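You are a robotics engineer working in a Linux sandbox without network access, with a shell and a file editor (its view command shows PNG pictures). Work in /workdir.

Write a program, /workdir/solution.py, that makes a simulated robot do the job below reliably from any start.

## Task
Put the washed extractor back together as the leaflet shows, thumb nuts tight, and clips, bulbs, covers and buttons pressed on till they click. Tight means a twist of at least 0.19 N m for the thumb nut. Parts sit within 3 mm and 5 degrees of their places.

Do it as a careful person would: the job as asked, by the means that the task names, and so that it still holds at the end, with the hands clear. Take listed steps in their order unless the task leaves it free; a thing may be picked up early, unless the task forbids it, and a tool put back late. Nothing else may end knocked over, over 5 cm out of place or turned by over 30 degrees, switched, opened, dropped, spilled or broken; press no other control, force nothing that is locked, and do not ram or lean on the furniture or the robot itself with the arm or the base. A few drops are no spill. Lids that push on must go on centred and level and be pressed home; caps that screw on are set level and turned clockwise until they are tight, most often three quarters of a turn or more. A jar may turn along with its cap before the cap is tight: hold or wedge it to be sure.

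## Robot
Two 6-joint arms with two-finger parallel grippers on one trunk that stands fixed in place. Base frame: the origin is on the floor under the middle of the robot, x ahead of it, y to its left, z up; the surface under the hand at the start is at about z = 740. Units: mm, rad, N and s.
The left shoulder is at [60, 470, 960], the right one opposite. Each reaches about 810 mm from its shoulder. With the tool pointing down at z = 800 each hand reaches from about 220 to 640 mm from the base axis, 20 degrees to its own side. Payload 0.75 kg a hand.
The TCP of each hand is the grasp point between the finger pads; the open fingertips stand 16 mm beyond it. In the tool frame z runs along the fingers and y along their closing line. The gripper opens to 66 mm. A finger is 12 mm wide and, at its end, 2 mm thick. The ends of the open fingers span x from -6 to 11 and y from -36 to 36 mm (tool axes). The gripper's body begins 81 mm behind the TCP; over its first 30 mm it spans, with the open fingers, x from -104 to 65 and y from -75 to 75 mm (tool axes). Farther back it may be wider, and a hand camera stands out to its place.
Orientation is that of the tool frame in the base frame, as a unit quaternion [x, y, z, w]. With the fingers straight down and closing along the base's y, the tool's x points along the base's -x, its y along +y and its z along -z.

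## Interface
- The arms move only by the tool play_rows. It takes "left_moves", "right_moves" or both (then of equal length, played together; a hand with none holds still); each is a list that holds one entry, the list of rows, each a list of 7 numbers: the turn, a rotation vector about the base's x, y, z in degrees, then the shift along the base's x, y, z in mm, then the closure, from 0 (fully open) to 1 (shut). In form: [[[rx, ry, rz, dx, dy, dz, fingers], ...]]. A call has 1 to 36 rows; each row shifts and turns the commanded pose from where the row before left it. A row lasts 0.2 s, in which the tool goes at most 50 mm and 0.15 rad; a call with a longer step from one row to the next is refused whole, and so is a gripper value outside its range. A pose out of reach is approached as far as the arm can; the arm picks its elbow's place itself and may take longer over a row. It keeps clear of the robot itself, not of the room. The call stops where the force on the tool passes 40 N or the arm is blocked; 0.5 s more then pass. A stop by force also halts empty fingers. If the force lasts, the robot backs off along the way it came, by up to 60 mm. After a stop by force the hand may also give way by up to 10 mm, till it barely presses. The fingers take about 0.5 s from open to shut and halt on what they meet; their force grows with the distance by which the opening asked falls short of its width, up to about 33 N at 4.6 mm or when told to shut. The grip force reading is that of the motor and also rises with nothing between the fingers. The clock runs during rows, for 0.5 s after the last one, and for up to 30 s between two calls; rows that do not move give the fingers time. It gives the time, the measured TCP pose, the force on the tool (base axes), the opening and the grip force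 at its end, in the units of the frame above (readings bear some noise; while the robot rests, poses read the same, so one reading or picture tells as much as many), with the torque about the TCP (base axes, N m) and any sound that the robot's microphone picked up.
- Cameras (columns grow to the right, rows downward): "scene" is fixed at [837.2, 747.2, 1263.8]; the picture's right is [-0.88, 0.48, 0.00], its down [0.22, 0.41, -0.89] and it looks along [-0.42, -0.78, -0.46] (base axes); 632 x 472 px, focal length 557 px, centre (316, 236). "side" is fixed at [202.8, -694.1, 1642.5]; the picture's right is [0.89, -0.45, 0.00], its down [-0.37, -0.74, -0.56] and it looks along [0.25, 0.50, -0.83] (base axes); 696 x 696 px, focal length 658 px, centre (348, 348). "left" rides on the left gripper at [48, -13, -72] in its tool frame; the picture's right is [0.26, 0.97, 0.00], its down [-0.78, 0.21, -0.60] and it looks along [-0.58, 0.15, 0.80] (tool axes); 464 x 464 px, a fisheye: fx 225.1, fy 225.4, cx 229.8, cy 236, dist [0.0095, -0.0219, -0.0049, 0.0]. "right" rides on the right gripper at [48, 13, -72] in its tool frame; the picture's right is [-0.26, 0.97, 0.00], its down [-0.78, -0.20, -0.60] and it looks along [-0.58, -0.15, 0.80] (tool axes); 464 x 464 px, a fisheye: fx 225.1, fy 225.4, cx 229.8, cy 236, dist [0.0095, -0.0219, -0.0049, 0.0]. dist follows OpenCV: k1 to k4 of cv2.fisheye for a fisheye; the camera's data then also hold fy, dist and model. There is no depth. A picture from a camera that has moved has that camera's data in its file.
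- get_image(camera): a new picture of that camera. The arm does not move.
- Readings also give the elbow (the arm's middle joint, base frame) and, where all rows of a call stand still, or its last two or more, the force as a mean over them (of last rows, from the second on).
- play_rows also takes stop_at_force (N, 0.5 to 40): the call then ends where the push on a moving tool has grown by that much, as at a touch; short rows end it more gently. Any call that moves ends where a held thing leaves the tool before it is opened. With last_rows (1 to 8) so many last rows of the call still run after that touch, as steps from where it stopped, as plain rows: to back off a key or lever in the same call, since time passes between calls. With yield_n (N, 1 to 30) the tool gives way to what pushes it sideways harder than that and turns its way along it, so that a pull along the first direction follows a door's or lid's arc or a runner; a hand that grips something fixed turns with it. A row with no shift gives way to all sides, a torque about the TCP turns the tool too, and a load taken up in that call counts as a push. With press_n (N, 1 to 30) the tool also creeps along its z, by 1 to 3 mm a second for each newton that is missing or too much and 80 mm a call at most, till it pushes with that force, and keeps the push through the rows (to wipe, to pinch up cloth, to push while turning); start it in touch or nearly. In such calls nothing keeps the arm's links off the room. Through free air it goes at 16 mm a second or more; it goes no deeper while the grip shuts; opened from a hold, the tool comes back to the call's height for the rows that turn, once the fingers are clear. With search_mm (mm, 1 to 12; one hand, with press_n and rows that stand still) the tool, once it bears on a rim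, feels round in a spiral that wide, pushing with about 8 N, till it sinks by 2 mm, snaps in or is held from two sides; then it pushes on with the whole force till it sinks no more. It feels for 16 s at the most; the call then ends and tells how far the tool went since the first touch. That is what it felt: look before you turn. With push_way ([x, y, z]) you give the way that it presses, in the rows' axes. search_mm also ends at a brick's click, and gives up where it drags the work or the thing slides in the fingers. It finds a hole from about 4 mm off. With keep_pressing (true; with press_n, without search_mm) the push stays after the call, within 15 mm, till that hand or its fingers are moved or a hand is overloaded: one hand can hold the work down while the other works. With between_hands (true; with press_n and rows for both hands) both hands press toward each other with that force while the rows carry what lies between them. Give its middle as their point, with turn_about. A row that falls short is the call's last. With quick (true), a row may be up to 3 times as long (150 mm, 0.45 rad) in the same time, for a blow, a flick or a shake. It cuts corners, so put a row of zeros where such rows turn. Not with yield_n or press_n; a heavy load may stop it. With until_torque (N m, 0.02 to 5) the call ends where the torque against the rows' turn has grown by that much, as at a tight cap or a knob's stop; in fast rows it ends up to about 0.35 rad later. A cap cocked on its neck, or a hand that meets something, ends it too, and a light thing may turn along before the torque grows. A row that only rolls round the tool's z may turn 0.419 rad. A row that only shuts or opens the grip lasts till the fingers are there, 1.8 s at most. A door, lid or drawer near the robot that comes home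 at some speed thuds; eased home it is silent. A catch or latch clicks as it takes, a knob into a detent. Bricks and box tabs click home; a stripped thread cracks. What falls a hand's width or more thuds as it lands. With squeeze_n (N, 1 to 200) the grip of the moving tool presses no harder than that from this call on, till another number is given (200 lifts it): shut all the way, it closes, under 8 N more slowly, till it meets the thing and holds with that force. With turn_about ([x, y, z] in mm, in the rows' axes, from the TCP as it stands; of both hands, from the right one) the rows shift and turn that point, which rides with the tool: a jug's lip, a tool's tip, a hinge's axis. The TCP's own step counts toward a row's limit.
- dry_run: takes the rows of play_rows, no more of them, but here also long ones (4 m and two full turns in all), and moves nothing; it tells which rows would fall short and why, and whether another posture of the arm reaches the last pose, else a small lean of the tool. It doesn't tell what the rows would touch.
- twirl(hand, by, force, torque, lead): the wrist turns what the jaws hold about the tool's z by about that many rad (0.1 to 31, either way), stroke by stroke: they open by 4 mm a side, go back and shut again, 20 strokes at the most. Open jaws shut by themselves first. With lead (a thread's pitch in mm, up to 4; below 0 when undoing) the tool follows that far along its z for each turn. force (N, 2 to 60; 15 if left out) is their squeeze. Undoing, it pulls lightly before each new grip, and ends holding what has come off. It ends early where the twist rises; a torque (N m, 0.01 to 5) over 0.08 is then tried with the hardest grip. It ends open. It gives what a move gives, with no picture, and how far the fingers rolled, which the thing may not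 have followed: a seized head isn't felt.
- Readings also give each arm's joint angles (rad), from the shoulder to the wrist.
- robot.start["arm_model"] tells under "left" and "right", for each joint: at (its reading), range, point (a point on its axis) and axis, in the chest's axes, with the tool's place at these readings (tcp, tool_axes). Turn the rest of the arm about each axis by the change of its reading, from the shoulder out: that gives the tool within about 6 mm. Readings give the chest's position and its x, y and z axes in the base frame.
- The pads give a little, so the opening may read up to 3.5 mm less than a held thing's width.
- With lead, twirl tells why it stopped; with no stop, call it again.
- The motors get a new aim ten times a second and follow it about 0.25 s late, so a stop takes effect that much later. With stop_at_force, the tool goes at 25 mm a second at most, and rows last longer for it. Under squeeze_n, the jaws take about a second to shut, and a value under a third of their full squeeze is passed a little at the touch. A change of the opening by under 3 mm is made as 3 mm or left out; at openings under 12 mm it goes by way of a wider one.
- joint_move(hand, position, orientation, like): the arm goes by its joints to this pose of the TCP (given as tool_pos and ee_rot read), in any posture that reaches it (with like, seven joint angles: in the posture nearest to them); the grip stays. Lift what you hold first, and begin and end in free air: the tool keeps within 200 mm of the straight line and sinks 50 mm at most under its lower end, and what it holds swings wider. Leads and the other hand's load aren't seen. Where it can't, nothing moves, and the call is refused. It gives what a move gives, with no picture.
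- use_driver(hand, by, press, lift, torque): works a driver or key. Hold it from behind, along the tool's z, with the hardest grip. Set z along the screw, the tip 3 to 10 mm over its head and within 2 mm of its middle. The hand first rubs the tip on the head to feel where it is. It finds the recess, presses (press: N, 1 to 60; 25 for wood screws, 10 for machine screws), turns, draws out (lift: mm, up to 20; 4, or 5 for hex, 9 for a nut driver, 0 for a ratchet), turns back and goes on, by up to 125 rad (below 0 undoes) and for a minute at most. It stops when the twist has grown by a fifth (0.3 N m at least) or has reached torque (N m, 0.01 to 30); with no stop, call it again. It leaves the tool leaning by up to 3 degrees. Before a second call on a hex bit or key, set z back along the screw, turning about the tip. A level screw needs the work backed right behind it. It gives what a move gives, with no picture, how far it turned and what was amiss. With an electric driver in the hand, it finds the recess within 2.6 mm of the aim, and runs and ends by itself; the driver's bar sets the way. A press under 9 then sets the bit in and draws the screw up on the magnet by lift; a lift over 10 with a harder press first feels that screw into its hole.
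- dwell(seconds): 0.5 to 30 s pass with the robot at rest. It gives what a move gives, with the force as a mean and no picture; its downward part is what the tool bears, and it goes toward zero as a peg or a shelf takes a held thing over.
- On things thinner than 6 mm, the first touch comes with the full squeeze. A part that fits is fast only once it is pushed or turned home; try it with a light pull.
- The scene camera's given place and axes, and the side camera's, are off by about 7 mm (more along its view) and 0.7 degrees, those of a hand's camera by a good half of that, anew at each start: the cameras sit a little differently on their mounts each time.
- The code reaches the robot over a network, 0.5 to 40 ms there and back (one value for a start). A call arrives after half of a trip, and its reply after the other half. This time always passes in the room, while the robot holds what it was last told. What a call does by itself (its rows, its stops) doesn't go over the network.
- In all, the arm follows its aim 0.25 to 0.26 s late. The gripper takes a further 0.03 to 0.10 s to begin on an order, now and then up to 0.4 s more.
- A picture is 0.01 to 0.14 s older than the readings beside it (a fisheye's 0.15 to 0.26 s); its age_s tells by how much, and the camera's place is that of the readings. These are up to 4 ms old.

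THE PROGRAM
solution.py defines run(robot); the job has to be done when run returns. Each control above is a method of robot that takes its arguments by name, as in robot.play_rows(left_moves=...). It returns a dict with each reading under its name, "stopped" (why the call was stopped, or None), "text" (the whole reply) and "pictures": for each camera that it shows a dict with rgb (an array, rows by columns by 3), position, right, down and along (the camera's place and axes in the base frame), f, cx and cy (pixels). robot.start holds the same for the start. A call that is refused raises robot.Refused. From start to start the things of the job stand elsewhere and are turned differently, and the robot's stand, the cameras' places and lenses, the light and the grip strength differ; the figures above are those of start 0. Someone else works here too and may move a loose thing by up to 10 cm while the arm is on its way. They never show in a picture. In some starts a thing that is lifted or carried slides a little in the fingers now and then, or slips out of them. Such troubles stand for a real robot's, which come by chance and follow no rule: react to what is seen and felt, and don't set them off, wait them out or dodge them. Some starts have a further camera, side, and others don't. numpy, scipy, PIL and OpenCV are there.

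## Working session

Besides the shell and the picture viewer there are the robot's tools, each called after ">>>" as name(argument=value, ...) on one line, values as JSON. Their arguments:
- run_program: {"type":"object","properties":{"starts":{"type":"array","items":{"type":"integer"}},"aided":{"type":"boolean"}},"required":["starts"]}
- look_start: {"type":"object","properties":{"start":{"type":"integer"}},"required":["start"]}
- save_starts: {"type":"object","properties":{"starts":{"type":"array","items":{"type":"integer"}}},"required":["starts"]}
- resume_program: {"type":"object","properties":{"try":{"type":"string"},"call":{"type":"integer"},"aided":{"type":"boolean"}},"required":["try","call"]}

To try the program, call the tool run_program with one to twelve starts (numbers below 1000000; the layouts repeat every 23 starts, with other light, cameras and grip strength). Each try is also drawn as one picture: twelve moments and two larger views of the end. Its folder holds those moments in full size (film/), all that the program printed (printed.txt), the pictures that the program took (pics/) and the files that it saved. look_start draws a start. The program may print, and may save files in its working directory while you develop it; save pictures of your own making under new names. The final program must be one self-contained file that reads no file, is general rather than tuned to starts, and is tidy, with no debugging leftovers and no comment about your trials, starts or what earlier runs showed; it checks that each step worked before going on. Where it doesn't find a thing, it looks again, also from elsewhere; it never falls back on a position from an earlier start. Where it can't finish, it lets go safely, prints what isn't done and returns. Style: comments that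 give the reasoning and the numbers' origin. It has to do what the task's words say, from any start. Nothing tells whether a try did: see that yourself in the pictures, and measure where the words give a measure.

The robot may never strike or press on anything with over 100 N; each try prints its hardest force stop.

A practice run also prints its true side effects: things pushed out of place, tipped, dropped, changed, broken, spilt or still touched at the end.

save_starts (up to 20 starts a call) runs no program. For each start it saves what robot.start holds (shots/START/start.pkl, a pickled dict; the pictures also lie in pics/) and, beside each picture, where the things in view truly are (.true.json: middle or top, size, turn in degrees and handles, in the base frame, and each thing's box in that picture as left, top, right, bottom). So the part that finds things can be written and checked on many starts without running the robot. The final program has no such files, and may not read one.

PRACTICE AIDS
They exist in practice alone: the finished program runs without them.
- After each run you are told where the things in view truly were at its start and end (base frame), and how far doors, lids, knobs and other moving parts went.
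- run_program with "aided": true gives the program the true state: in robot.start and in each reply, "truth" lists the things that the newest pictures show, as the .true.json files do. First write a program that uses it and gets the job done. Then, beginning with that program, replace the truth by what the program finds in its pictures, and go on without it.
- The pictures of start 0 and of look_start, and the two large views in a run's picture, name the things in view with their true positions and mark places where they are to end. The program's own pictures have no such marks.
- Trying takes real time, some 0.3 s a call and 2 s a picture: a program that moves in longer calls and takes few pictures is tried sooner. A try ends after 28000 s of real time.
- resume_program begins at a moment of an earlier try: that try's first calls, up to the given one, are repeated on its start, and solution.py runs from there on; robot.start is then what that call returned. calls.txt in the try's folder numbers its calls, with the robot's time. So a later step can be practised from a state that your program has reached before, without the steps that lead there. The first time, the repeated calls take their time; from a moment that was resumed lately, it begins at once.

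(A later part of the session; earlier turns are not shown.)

```bash
cd /workdir; cat > tools/brief.sh <<'E'
#!/bin/bash
# brief.sh RUN [more grep -v patterns]
r=$1; shift
grep -v -e checkpoint -e ' find ' -e ' sight ' "$@" /workdir/runs/$r/notes.txt | sed 's/stopped in row . ([a-z]* hand): it sank.*/sank/; s/ force=.*//; s/-0\.0/0/g; s/  */ /g' | cut -d' ' -f1,3- | awk '{ if ($3=="lower") {printf "%s", (l? "":$1" lower") substr($0,index($0,"at=")+3); l=1} else {if(l) print ""; l=0; print substr($0,1,230)} }'
E
chmod +x tools/brief.sh; tools/brief.sh 009_start0 -e ' grip '
```

```text
64 19 [('bulb', [526.0, 389.0], 0.42)]
64 MOVE impeller left 0 0 69 RELAY
76 l rest off=[0.2 0.1 0.1 0.6 0 -0.1]
78 MOVE impeller right 0 0 36 
95 r offered at=[-0.2 -0.2 2.0 1.2 0.3 0.0] w=20.90 Fz=-0.10
96 lower[-0.6 0.0 -2.7][-2.1 -2.8 -12.3][-2.1 -1.3 -18.2][-2.5 -1.4 -25.4][-1.9 -1.9 -35.1]
104 r after impeller at=[0.2 0.1 -36.3] sup=0.92
104 MOVE thumb nut right 0 0 25 
118 r offered at=[0.3 0.1 -1.8 0.6 -1.0 0.0] w=23.80 Fz=1.30
119 lower[-0.2 0.4 -9.6][-0.3 1.0 -13.1]
121 r pressed at=[1.1 -0.3 -13.2 0.6 -1.2 0.0] w=23.80 Fz=7.60
122 > fingers rolled: 3.037 | strokes: 5 | stopped: the arm has no room for the strokes
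122 r twirled at=[0.3 -0.9 -15.3 -1.3 -1.4 0] w=23.90 Fz=0.70
123 r after thumb nut at=[-0.2 -0.6 -12.2] sup=0.78
124 > fingers rolled: 6.283 | strokes: 6
124 r twirled at=[-1.5 -2.0 -7.2 -1.5 -1.9 0.0] w=38.00 Fz=-0.10
125 r after thumb nut at=[-0.2 -0.6 -13.3] sup=0.79
126 r twirled at=[-2.0 2.7 0.2 -1.9 -0.8 0.0] w=0.00 Fz=1.30
127 r after thumb nut at=[-0.2 -0.5 -10.8] sup=0.85
128 > fingers rolled: 0.0 | strokes: 0 | stopped: the jaws are shut, and hold nothing
128 r twirled at=[-2.0 2.9 0.3 -1.9 -0.8 0] w=0.00 Fz=0.70
129 r after thumb nut at=[-0.1 -0.5 -10.6] sup=0.92
130 > fingers rolled: 0.0 | strokes: 0 | stopped: the jaws are shut, and hold nothing
130 r twirled at=[-2.1 3.1 0.3 -1.8 -0.7 0.0] w=0.00 Fz=1.40
131 r after thumb nut at=[-0.2 -0.3 -11.0] sup=0.92
132 > fingers rolled: 0.0 | strokes: 0 | stopped: the jaws are shut, and hold nothing
132 r twirled at=[-2.1 3.2 0.4 -1.8 -0.7 0.0] w=0.00 Fz=-1.10
133 r after thumb nut at=[-0.2 -0.5 -10.7] sup=0.68
134 > fingers rolled: 0.0 | strokes: 0 | stopped: the jaws are shut, and hold nothing
134 r twirled at=[-2.2 3.3 0.4 -1.8 -0.7 0.0] w=0.00 Fz=-0.60
135 r after thumb nut at=[-0.2 -0.4 -10.6] sup=0.80
136 > fingers rolled: 0.0 | strokes: 0 | stopped: the jaws are shut, and hold nothing
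136 r twirled at=[-2.1 3.3 0.4 -1.8 -0.8 0] w=0.00 Fz=0.40
137 r after thumb nut at=[-0.1 -0.3 -10.8] sup=0.80
138 > fingers rolled: 0.0 | strokes: 0 | stopped: the jaws are shut, and hold nothing
138 r twirled at=[-2.6 3.5 0.6 -1.8 -0.8 0.0] w=0.00 Fz=-0.30
139 r after thumb nut at=[-0.1 -0.4 -10.9] sup=0.92
143 r after thumb nut at=[0.1 -0.3 -13.9] sup=0.88
143 MOVE guard right 0 0 33 
161 r offered at=[-1.1 1.2 17.4 -0.1 0.3 0.2] w=22.70 Fz=-0.20
162 lower[-1.7 0.9 14.0][-0.4 0.2 5.6][-0.3 0.5 1.9][-0.3 0.9 1.6]
169 r after guard at=[-0.5 -1.0 3.3] sup=0.64
169 MOVE thumb nut right -10 -10 61 
186 r offered at=[-0.6 -0.8 16.7 -0.3 0 0] w=23.80 Fz=-2.40
187 lower[0.6 -0.4 13.2][0.6 0 13.0]
189 > the right: [0.1, -0.7, -5.5]
189 r searched at=[-0.8 1.4 7.8 -1.4 1.7 0.0] w=23.20 Fz=9.80
190 r pressed at=[-0.8 1.4 7.9 -1.5 1.7 0] w=23.20 Fz=8.10
194 r after thumb nut at=[0.4 -1.1 10.4] sup=0.88
194 MOVE thumb nut left 48 48 143 
214 l offered at=[-1.1 -0.3 13.9 -0.8 0.7 0.0] w=23.80 Fz=-3.60
215 lower[0.2 2.3 13.5]
216 > the left: [2.0, -1.6, -0.4]
216 l searched at=[5.1 2.8 13.2 0.1 -2.0 0.0] w=23.80 Fz=13.00
217 l pressed at=[5.1 2.8 13.4 0.1 -1.8 0] w=23.80 Fz=7.00
221 l after thumb nut at=[-0.4 0.8 7.5] sup=0.16
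221 MOVE charcoal filter right 0 0 34 
240 r offered at=[0.2 -0.5 3.8 -0.9 -0.1 0] w=6.80 Fz=0.00
241 lower[0.0 0.9 -2.2][1.1 -2.3 -14.6][0.8 -0.5 -21.0][0.7 -0.3 -27.3][0.5 0.9 -32.3]
249 r after charcoal filter at=[-0.2 -0.7 -30.2] sup=0.98
249 MOVE charcoal filter left 0 0 139 RELAY
263 l rest off=[0.1 -0.1 -0.4 0.8 -0.2 -0.1]
265 MOVE charcoal filter right -28 -28 104 
272 > right hand out of reach, approached as far as the arm can: row 1 (row 1: the arm would meet the robot's body; short by 7.0 mm and 0.017 rad)
273 > right hand out of reach, approached as far as the arm can: row 1 (row 1: the arm would meet the robot's body; short by 6.0 mm and 0.0 rad)
274 > right hand out of reach, approached as far as the arm can: row 1 (row 1: the arm would meet the robot's body; short by 6.0 mm and 0.017 rad)
284 r offered at=[0.3 0.5 2.7 -0.6 0.3 0.1] w=6.80 Fz=0.70
285 lower[-1.6 -0.3 -7.1][1.0 -1.1 -18.3][-0.3 -0.3 -25.4][-1.0 0.2 -29.0][-0.9 0.1 -31.8]
293 r after charcoal filter at=[-0.5 0.7 -31.3] sup=1.00
293 MOVE grease filter right 0 0 28 
306 r offered at=[-0.1 0.4 3.6 -0.4 0.8 -0.4] w=6.80 Fz=2.00
307 lower[-0.7 0.2 -4.3][-0.5 0.2 -6.3]
312 r after grease filter at=[-0.7 -1.4 -0.5] sup=0.97
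312 MOVE grease filter left 44 44 160 
331 l offered at=[0.3 -0.6 2.2 -0.6 -0.2 0.2] w=43.70 Fz=0.80
332 lower[1.1 1.7 -2.0][1.5 2.1 -2.4]
334 > the left: [-3.1, 0.3, -6.8] | sank
334 l searched at=[-1.7 1.5 -9.4 0.4 1.8 -2.0] w=43.70 Fz=0.90
338 l after grease filter at=[2.4 -1.7 -5.4] sup=0.86
338 MOVE clip right 0 0 27 
358 r offered at=[0.7 0.7 14.1 0 -0.8 0] w=14.90 Fz=1.80
359 lower[1.0 -0.3 6.6][-0.3 0.2 -0.9]
361 > heard: snap
361 r pressed at=[2.1 0.5 -4.6 -0.1 -1.1 0.0] w=14.90 Fz=25.80
365 r after clip at=[0.0 -0.1 -1.4] sup=0.89
365 MOVE clip left -20 -20 71 
383 l offered at=[0.3 -0.6 13.1 -0.2 -0.8 0] w=14.90 Fz=-1.90
384 lower[0.9 1.2 10.6][1.0 1.7 8.3][1.2 2.1 8.0]
387 > the left: [-1.9, 1.3, -7.2] | sank
387 l searched at=[0.1 -0.2 0.7 0.5 -0.2 0] w=14.80 Fz=1.80
388 l pressed at=[-1.7 0.8 -1.0 0.8 0.5 0.0] w=14.80 Fz=26.30
389 > heard: snap
392 l after clip at=[0 -0.3 -0.6] sup=1.00
392 MOVE bulb right 25 -65 125 
406 r offered at=[-0.6 -0.2 11.6 -0.4 0.2 0] w=14.80 Fz=1.40
407 lower[0.1 0.2 6.4][0.3 0.6 6.5]
409 > the right: [-0.5, 0.3, -1.2]
409 r searched at=[0.2 -0.3 5.1 -1.1 -0.8 0] w=14.80 Fz=11.30
410 r pressed at=[-0.6 -1.7 -7.3 -1.1 -1.4 0.0] w=14.80 Fz=27.40
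414 r after bulb at=[-0.1 0.0 -1.9] sup=0.17
419 > heard: thud, thud, thud
419 r pushed off=[3.1 1.9 16.6 -0.3 -0.4 -0.5] Fz=28.10
422 r after bulb at=[0.2 -0.1 4.1] sup=0.04
422 MOVE bulb left -25 65 127 
425 setback the bulb has moved
425 MOVE bulb left -25 65 122 
439 l offered at=[0.3 0.1 10.9 0.0 0.7 0] w=14.80 Fz=1.20
440 lower[0.4 0.0 10.2]
441 > the left: [-2.5, 0.4, -8.4] | sank
441 l searched at=[-1.8 -0.1 2.0 -1.1 -1.7 0.0] w=14.90 Fz=1.20
442 l pressed at=[1.8 -1.3 -4.0 -1.8 -4.5 0] w=15.10 Fz=25.60
446 l after bulb at=[-0.4 0 0.7] sup=0.53
453 l pushed off=[-0.4 -8.0 -2.5 2.8 -1.4 0.2] Fz=30.00
456 l after bulb at=[-0.5 -0.5 -4.8] sup=0.74
456 MOVE lamp cover right 0 0 22 
469 r offered at=[-0.5 0.1 9.4 -0.4 0.3 0] w=41.80 Fz=1.80
470 lower[-0.8 0.9 5.9][-2.2 3.5 2.8][-2.5 3.9 2.4]
473 r pressed at=[2.9 2.4 -1.4 0.4 -0.7 0] w=41.80 Fz=26.80
477 r after lamp cover at=[-1.0 0 4.3] sup=0.59
482 r pushed off=[-2.2 0.5 12.9 -0.5 -0.9 0] Fz=30.60
485 r after lamp cover at=[-0.4 -0.8 -0.5] sup=0.76
485 MOVE lamp cover left 0 0 39 
503 l offered at=[-0.5 -0.5 6.3 -0.3 -0.7 0.0] w=40.50 Fz=2.90
504 lower[1.4 0.0 1.4]
505 > heard: snap
505 l pressed at=[-1.1 -1.3 -0.2 -0.9 -0.8 0] w=40.50 Fz=26.00
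509 l after lamp cover at=[1.5 -1.4 -2.4] sup=0.79
509 MOVE grease cup left 0 0 52 RELAY
521 l rest off=[-2.2 1.0 -3.9 -0.5 -0.6 -0.2]
523 MOVE grease cup right 0 0 29 
538 r offered at=[0.3 0.2 3.3 0.1 -0.4 0.0] w=32.60 Fz=0.90
539 lower[-0.4 1.1 2.7]
540 > the right: [-0.4, 1.8, -17.9] | sank
540 r searched at=[-3.7 0.3 -15.1 0.2 2.2 -0.1] w=32.60 Fz=2.40
544 r after grease cup at=[0.9 0.8 -14.2] sup=0.80
544 MOVE red button right 0 0 21 
562 r offered at=[-0.3 -0.2 13.3 -0.3 -0.1 0] w=18.40 Fz=-0.60
563 lower[0.4 -0.2 6.4][-0.4 -0.2 -0.8]
565 > heard: snap
565 r pressed at=[1.2 2.7 -5.6 0.4 -0.5 0] w=17.60 Fz=27.20
569 r after red button at=[-0.1 0.0 -1.3] sup=0.42
569 MOVE green button right 0 0 21 
588 r offered at=[-0.3 1.1 13.6 0.2 0.4 0] w=18.40 Fz=-0.30
589 lower[-0.3 0.4 5.1][-0.9 0.9 -0.5]
591 > heard: snap
591 r pressed at=[1.5 1.8 -4.6 0.0 -0.1 0] w=17.80 Fz=26.20
595 r after green button at=[-0.2 0.0 -2.0] sup=0.38
595 MOVE yellow button left 15 15 63 
615 l offered at=[0.4 -0.3 15.2 0.1 0.5 0] w=19.10 Fz=-3.60
616 lower[-0.3 0.8 5.5][0.9 0.7 -1.6]
618 > heard: snap
618 l pressed at=[2.5 -1.7 -4.2 -0.4 -0.3 0] w=19.10 Fz=26.20
622 l after yellow button at=[0.2 0.1 -1.7] sup=0.49
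```

```bash
cd /workdir; ls; wc -l src/*.py dev/*.py solution.py
```

```text
dev
pics
runs
shots
solution.py
src
start0
tools
v
   192 src/10_geometry.py
   207 src/20_picture.py
    77 src/30_body.py
   174 src/35_parts.py
   189 src/40_arm.py
    72 src/60_survey.py
    98 src/65_scene.py
   246 src/70_plan.py
    17 src/75_steps.py
   157 src/80_job.py
    39 dev/ba_body.py
    44 dev/calib.py
    21 dev/det.py
    62 dev/harness.py
    32 dev/joints.py
    35 dev/kin.py
  1429 dev/main.py
    24 dev/parts_data.py
    33 dev/plan.py
    36 dev/rec.py
     9 dev/resurvey.py
    13 dev/sect.py
    15 dev/sv.py
    79 dev/vis.py
    46 solution.py
  3346 total
```

```bash
cd /workdir; cat src/10_geometry.py src/40_arm.py
```

```text
import copy
import functools

import cv2
import numpy as np
from scipy.optimize import least_squares
from scipy.spatial.transform import Rotation

# ----------------------------------------------------------------------------------------------
# Poses (4 x 4, mm) and the arm's kinematics
# ----------------------------------------------------------------------------------------------

DEG = np.pi / 180
UP = np.array([0.0, 0.0, 1.0])


def rot_x(a):
    c, s = np.cos(a), np.sin(a)
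    return np.array([[1, 0, 0], [0, c, -s], [0, s, c]])


def rot_y(a):
    c, s = np.cos(a), np.sin(a)
    return np.array([[c, 0, s], [0, 1, 0], [-s, 0, c]])


def rot_z(a):
    c, s = np.cos(a), np.sin(a)
    return np.array([[c, -s, 0], [s, c, 0], [0, 0, 1]])


def to_rotvec(R):
    return Rotation.from_matrix(R).as_rotvec()


def from_rotvec(v):
    return cv2.Rodrigues(np.array(v, float))[0]


def pose(R=None, p=(0, 0, 0)):
    T = np.eye(4)
    T[:3, 3] = p
    if R is not None:
        T[:3, :3] = R
    return T


def inverse(T):
    return pose(T[:3, :3].T, -T[:3, :3].T @ T[:3, 3])


def apply(T, points):
    return np.asarray(points, float) @ T[:3, :3].T + T[:3, 3]


def shifted(T, d):
    return pose(T[:3, :3], T[:3, 3] + d)


def raised(T, height):
    return shifted(T, height * UP)


def turned(T, R, about):
    """T after the base-frame rotation R about a point."""
    return pose(R @ T[:3, :3], about + R @ (T[:3, 3] - about))


def small(x):
    """The pose of a shift and a rotation vector."""
    return pose(from_rotvec(x[3:]), x[:3])


def gap(A, B):
    """Shift and rotation vector from A to B, in A's own axes."""
    D = inverse(A) @ B
    return np.r_[D[:3, 3], to_rotvec(D[:3, :3])]


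def norm(v):
    return float(np.linalg.norm(v))


def wrap(a, period=2 * np.pi):
    return (a + period / 2) % period - period / 2


def yaw_of(T):
    return np.arctan2(T[1, 0], T[0, 0])


def lean_of(T):
    return np.arccos(np.clip(T[2, 2], -1, 1))


def tool_axes(heading, tilt):
    """Closing line level; the fingers point down and, by tilt, toward the heading."""
    return rot_z(heading) @ rot_y(np.pi - tilt)


def toward(heading):
    return np.array([np.cos(heading), np.sin(heading), 0.0])


def heading_of(T):
    return np.arctan2(-T[0, 1], T[1, 1])


class Kinematics:
    """Waist, shoulder, elbow and a roll-pitch-roll wrist; all sizes from the robot's arm_model."""

    def __init__(self, model, chest):
        real = [0, 1, 3, 4, 5, 6]  # the third of the seven listed joints does not move
        points, at = np.array(model["point"]) + chest, np.array(model["at"])
        self.limits = np.array(model["range"])[real]
        self.shoulder = points[1]
        self.sense = np.sign(model["axis"][0][2])  # one arm is the mirror image of the other
        upper = points[3] - points[1]
        self.upper, self.fore = norm(upper), norm(points[5] - points[3])
        self.hand = norm(model["tcp"] + chest - points[5])
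        out = rot_z(self.sense * at[0])[:, 0]
        self.bend = np.arctan2(upper @ out, upper[2]) - at[1]  # the upper arm is cranked

    def links(self, q):
        """The tool's pose, the joints' axes and a point on each."""
        s = self.sense
        waist = rot_z(s * q[0])
        elbow = self.shoulder + waist @ rot_y(q[1] + self.bend)[:, 2] * self.upper
        fore = waist @ rot_y(q[1] + q[2])
        wrist = elbow + fore[:, 2] * self.fore
        rolled = fore @ rot_z(s * q[3])
        R = rolled @ rot_y(q[4]) @ rot_z(s * q[5])
        axes = [s * UP, waist[:, 1], waist[:, 1], s * fore[:, 2], rolled[:, 1], s * R[:, 2]]
        points = [self.shoulder, self.shoulder, elbow, wrist, wrist, wrist]
        return pose(R, wrist + R[:, 2] * self.hand), np.array(axes), np.array(points)

    def forward(self, q):
        return self.links(q)[0]

    def jacobian(self, q, point):
        _, axes, points = self.links(q)
        return np.vstack([np.cross(axes, point - points).T, axes.T])

    def wrist(self, T):
        return T[:3, 3] - T[:3, 2] * self.hand - self.shoulder

    def bearing(self, p):
        return np.arctan2(p[1] - self.shoulder[1], p[0] - self.shoulder[0])

    def solve(self, T):
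        """Joint angles with the elbow up; a pose too far away gives the stretched arm."""
        w, a, b, s = self.wrist(T), self.upper, self.fore, self.sense
        bearing = np.arctan2(w[1], w[0])
        elbow = np.arccos(np.clip((w @ w - a * a - b * b) / (2 * a * b), -1, 1))
        lift = np.arctan2(np.hypot(w[0], w[1]), w[2]) - np.arctan2(b * np.sin(elbow), a + b * np.cos(elbow))
        M = (rot_z(bearing) @ rot_y(lift + elbow)).T @ T[:3, :3]
        return np.array([s * bearing, lift - self.bend, elbow + self.bend, s * np.arctan2(M[1, 2], M[0, 2]),
                         np.arccos(np.clip(M[2, 2], -1, 1)), s * np.arctan2(M[2, 1], -M[2, 0])])

    def spare(self, T):
        """How many mm nearer than its limit the wrist is; below 0 for a pose to keep out of. Near
        a straight wrist the arm flips it, and the last joint needs room to turn."""
        q = self.solve(T)
        if q[4] < 14 * DEG or abs(q[3]) > 115 * DEG or np.any(np.abs(q - self.limits.mean(1)) > np.ptp(self.limits, axis=1) / 2 - 8 * DEG):
            return -1.0
        return self.upper + self.fore - 12 - norm(self.wrist(T))

    def straight(self, A, B, step=25.0):
        """Poses along a line from A to B, without A."""
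        d, w = B[:3, 3] - A[:3, 3], to_rotvec(B[:3, :3] @ A[:3, :3].T)
        n = int(max(norm(d) / step, norm(w) / 0.1)) + 1
        return [pose(from_rotvec(w * t) @ A[:3, :3], A[:3, 3] + d * t) for t in np.arange(1, n + 1) / n]

    def swing(self, A, B):
        """Poses from A to B, without A, with the wrist going round the shoulder. Such a way stays
        in reach, keeps a held part level and never winds the last joint past its end."""
        ends, tilts = [], []
        for T in (A, B):
            w = self.wrist(T)
            bearing = np.arctan2(w[1], w[0])
            ends.append(np.array([np.hypot(w[0], w[1]), w[2], bearing, wrap(heading_of(T) - bearing)]))
            tilts.append(rot_z(-heading_of(T)) @ T[:3, :3])
        change, tip = ends[1] - ends[0], to_rotvec(tilts[1] @ tilts[0].T)
        turn = np.hypot(change[2] + change[3], norm(tip))
        length = norm([change[0], change[1], change[2] * max(ends[0][0], ends[1][0])]) + self.hand * norm(tip)
        n, out = int(max(length / 35, turn / 0.12)) + 1, []
        for t in np.arange(1, n + 1) / n:
            r, z, bearing, roll = ends[0] + t * change
            R = rot_z(bearing + roll) @ from_rotvec(tip * t) @ tilts[0]
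            out.append(pose(R, self.shoulder + [r * np.cos(bearing), r * np.sin(bearing), z] + R[:, 2] * self.hand))
        return out

# ----------------------------------------------------------------------------------------------
# One arm: readings, pictures and motion
# ----------------------------------------------------------------------------------------------

FULL_OPENING = 66.0
# A finger in the tool frame, y counted outward from its pad: two convex pieces, and three edges
# of its outline with the background on their left. Measured in the hand cameras' pictures.
BLADE = np.array([(-0.8, 0, 16), (9, 0, 16), (9, 2, 16), (-0.8, 2, 16), (-21, 6, -40), (18, 23, -30), (18, 5, -30),
                  (-29, 10, -64), (14, 28, -52)])
KNUCKLE = np.array([(x, y, z) for y in (6, 28) for x, z in ((20, -37), (25, -43), (27, -49), (15, -78), (-27, -75))])
FINGER_EDGES = np.vstack([line((-15.1, 4.0, -23.2), (-0.8, 0, 16), 2.5), line((-0.8, 0, 16), (9, 0, 16), 1),
                          line((9, 2, 16), (14.5, 14.3, -11.6), 2.5)])


def both_fingers(points, opening):
    one = points + [0, opening / 2, 0]
    return one, one * [1, -1, 1]


class Arm:
    def __init__(self, robot, name):
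        self.robot, self.name, self.side = robot, name, 1 if name == "left" else -1
        start = robot.start
        self.kin = Kinematics(start["arm_model"][name], np.array(start["chest position"]).round())
        self.offsets = np.zeros(6)  # true joint angles less the read ones
        self.slack = np.zeros(6)  # where in its dead band each joint's command stands
        self.closure, self.sounds = 0.0, ""
        self.cast = np.ones(3, np.float32)
        heading = self.side * 5 * DEG  # parked high over its own side, out of the other arm's way
        self.parking = pose(tool_axes(heading, 0), self.kin.shoulder + 330 * toward(heading) + 30 * UP)
        self.read(start)
        self.given_mount = inverse(self.kin.forward(self.q)) @ Picture(start["pictures"][name]).given
        self.mount = self.given_mount.copy()  # the camera's true pose in the tool frame

    def read(self, reply):
        name = self.name
        self.q = self.kin.solve(pose(Rotation.from_quat(reply[name + "_ee_rot"]).as_matrix(), reply[name + "_tool_pos"]))
        self.width = reply[name + "_width"]
        self.force = np.array(reply[name + "_wrist_force"])
        self.reply = reply
        self.sounds += "".join(text for text in reply["text"].splitlines() if text.startswith("heard"))

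    @property
    def pose(self):
        return self.kin.forward(self.q + self.offsets)

    # ---- pictures

    def look(self):
        return self.develop(Picture(self.robot.get_image(camera=self.name)["pictures"][self.name]))

    def develop(self, picture, margin=2):
        """Give a picture its true pose and strike out the fingers, with a margin in pixels."""
        if not hasattr(picture, "q"):
            picture.q, picture.width = self.kin.solve(picture.given @ inverse(self.given_mount)), self.width
        picture.tool = self.kin.forward(picture.q + self.offsets)
        picture.pose, picture.cast = picture.tool @ self.mount, self.cast
        covered = np.zeros_like(picture.disc)
        covered[415:] = 1  # the gripper's rail
        for piece in (*both_fingers(BLADE, picture.width), *both_fingers(KNUCKLE, picture.width)):
            P = apply(inverse(self.mount), piece)
            P = P[cv2.convexHull((P[:, :2] / np.maximum(P[:, 2:], 1)).astype(np.float32), returnPoints=False)[:, 0]]
            outline = np.linspace(P, np.roll(P, -1, 0), 6, endpoint=False, axis=1).reshape(-1, 3)
            cv2.fillPoly(covered, [np.round(picture.project(outline)).astype(np.int32)], 1)
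        picture.free = picture.disc & (1 - cv2.dilate(covered, np.ones((2 * margin + 1,) * 2, np.uint8)))
        return picture

    def fit_fingers(self, pictures):
        """Where the open fingers stand before the camera. In the mean of many pictures they alone
        stay sharp. The mount is off by some millimetres, but hardly turned."""
        view, mean = copy.copy(pictures[0]), np.mean([p.pale() for p in pictures], 0)
        view.pose = self.given_mount
        one = FINGER_EDGES + [0, view.width / 2, 0, 0, 0, 0]
        edges = [(np.vstack([one, one * [1, -1, 1, -1, 1, -1]]), mean)]
        fits = [Fit(view, pose(p=shift), lambda T: edges, (14, 10, 7, 5, 3, 2, 2), pose(), [5] * 3 + [0.2 * DEG] * 3)
                for shift in np.vstack([np.zeros(3), 5 * np.eye(3), -5 * np.eye(3)])]
        return max(fits, key=lambda fit: fit.support)

    # ---- motion

    def play(self, rows, **options):
        self.read(self.robot.play_rows(**{self.name + "_moves": [rows]}, **options))
        return self.reply

    def still(self, count):
        return [[0, 0, 0, 0, 0, 0, self.closure]] * count

    def dead_band(self):
        """Half the angle by which a joint's command can move before friction lets the joint
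        follow, as slow ramps show it; the shoulder's grows with its load."""
        reach = norm(self.kin.wrist(self.pose)[:2])
        return np.array([0.25, np.interp(reach, (300, 560), (0.55, 0.85)), 0.25, 0.06, 0.06, 0.2]) * DEG

    def drive(self, goals, rest=1, **options):
        """Take the arm through true joint angles. Each joint's command runs ahead of the joint by
        its dead band, so that the joint turns round when the path does; that of a joint which
        is to stay goes to the middle of the band, where small errors don't move it."""
        band, start, q, slack, rows = self.dead_band(), self.q, self.q, self.slack, []
        command = self.kin.forward(q + slack)
        for goal in np.array(goals) - self.offsets:
            slack = np.where(np.abs(goal - q) > 0.05 * DEG, np.sign(goal - q) * np.maximum(band, slack * np.sign(goal - q)), 0.6 * slack)
            q, target = goal, self.kin.forward(goal + slack)
            shift, turn = target[:3, 3] - command[:3, 3], to_rotvec(target[:3, :3] @ command[:3, :3].T)
            n = int(max(norm(shift) / 49, norm(turn) / 0.148)) + 1
            rows += [[*(turn / DEG / n).tolist(), *(shift / n).tolist(), self.closure]] * n
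            command = target
        rows += self.still(rest)
        for first in range(0, len(rows), 36):
            if self.play(rows[first:first + 36], **options)["stopped"]:
                self.slack = np.zeros(6)  # after a stop the command is the measured pose
                return
        stuck = np.abs(self.q - start) < 0.12 * DEG
        self.slack = np.where(stuck, np.clip(slack + q - self.q, -2 * band, 2 * band), np.clip(slack, -band, band))

    def follow(self, path, **options):
        self.drive([self.kin.solve(T) for T in path], **options)

    def line(self, T, step=25.0, **options):
        self.follow(self.kin.straight(self.pose, T, step), **options)

    def swing(self, T, **options):
        self.follow(self.kin.swing(self.pose, T), **options)

    def steer(self, T, point, **options):
        """A short move that brings a point of the tool to where it would be at T. The waist and
        the shoulder stick most, so the wrist takes up small errors by leaning a little."""
        now = self.pose
        rise = (apply(T, point) - apply(now, point))[2]
        base = raised(now, rise) if abs(rise) > 1.5 else now
        error = np.r_[apply(T, point) - apply(base, point), to_rotvec(T[:3, :3] @ base[:3, :3].T)]
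        if norm(error[:3]) > 4 or norm(error[3:]) > 2 * DEG:
            return self.line(T, 12, **options)
        q = self.kin.solve(base)
        weights = 1 / np.array([0.25, 0.25, 0.7, 1.2 * DEG, 1.2 * DEG, 0.5 * DEG])
        ease = np.array([0.15, 0.3 if abs(rise) > 3 else 0.1, 0.5, 2, 2, 1]) * DEG
        A = weights[:, None] * self.kin.jacobian(q, apply(base, point)) * ease
        step = ease * np.linalg.solve(A.T @ A + np.eye(6), A.T @ (weights * error))
        self.drive(np.linspace(self.q + self.offsets, q + step, int(abs(rise) / 10) + 2)[1:], **options)

    def settle(self, T, point, within=1.0, tries=4):
        """Correct by the readings until the point is within so many mm sideways, twice that in height."""
        for _ in range(tries):
            if norm((apply(T, point) - apply(self.pose, point)) * [1, 1, 0.5]) < within and norm(gap(self.pose, T)[3:]) < 1.5 * DEG:
                break
            self.steer(T, point)

    def press(self, force, search=0.0):
        """Push straight down with so many N, feeling round for a hole within so many mm."""
        self.play(self.still(5 if search else 12), press_n=force, push_way=[0, 0, -1], **({"search_mm": search} if search else {}))
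        self.slack = np.zeros(6)

    def grip(self, opening, rest=3, **options):
        self.closure = float(np.clip(1 - opening / FULL_OPENING, 0, 1))
        return self.play(self.still(rest), **options)

    def within_reach(self, T, spare=15):
        """T, drawn toward the shoulder as far as needed."""
        while norm(self.kin.wrist(T)) > self.kin.upper + self.kin.fore - 12 - spare:
            T = shifted(T, -10 * toward(self.kin.bearing(T[:3, 3])))
        return T

    def park(self):
        if norm(gap(self.pose, self.parking)[:3]) > 40:
            self.swing(self.parking)


def calibrate(arms, views, fingers, body):
    """Joint offsets, camera mounts and the body's pose that explain the views, each an arm, a
    picture and the body's pose in the camera. The spreads are what the readings are off by."""
    noise = np.array([0.6] * 3 + [0.15 * DEG] * 3)
    spread = np.array([1, 1, 1, 2.5, 2.5, 2.5]) * DEG
    units = np.array([1, 1, 1, DEG, DEG, DEG])

    def adopt(x):
        for arm, own in zip(arms, x[4:].reshape(2, 12)):
            arm.offsets = own[:6] * spread
            arm.mount = inverse(fingers[arm].pose @ small(own[6:] * units)) @ arm.given_mount
        return pose(rot_z(yaw_of(body) + x[3] * DEG), [*(body[:2, 3] + x[:2]), TABLE + BODY_HEIGHT + x[2]])

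    def misfit(x):
        back = inverse(adopt(x))
        out = [gap(inverse(M), back @ arm.kin.forward(p.q + arm.offsets) @ arm.mount) / noise for arm, p, M in views]
        for arm, own in zip(arms, x[4:].reshape(2, 12)):
            out += [own[:6], (own[6:] * units) @ np.linalg.cholesky(fingers[arm].information)]
        return np.concatenate(out + [x[:4] / [50, 50, 3, 10]])

    return adopt(least_squares(misfit, np.zeros(28), loss="soft_l1", f_scale=2).x)
```

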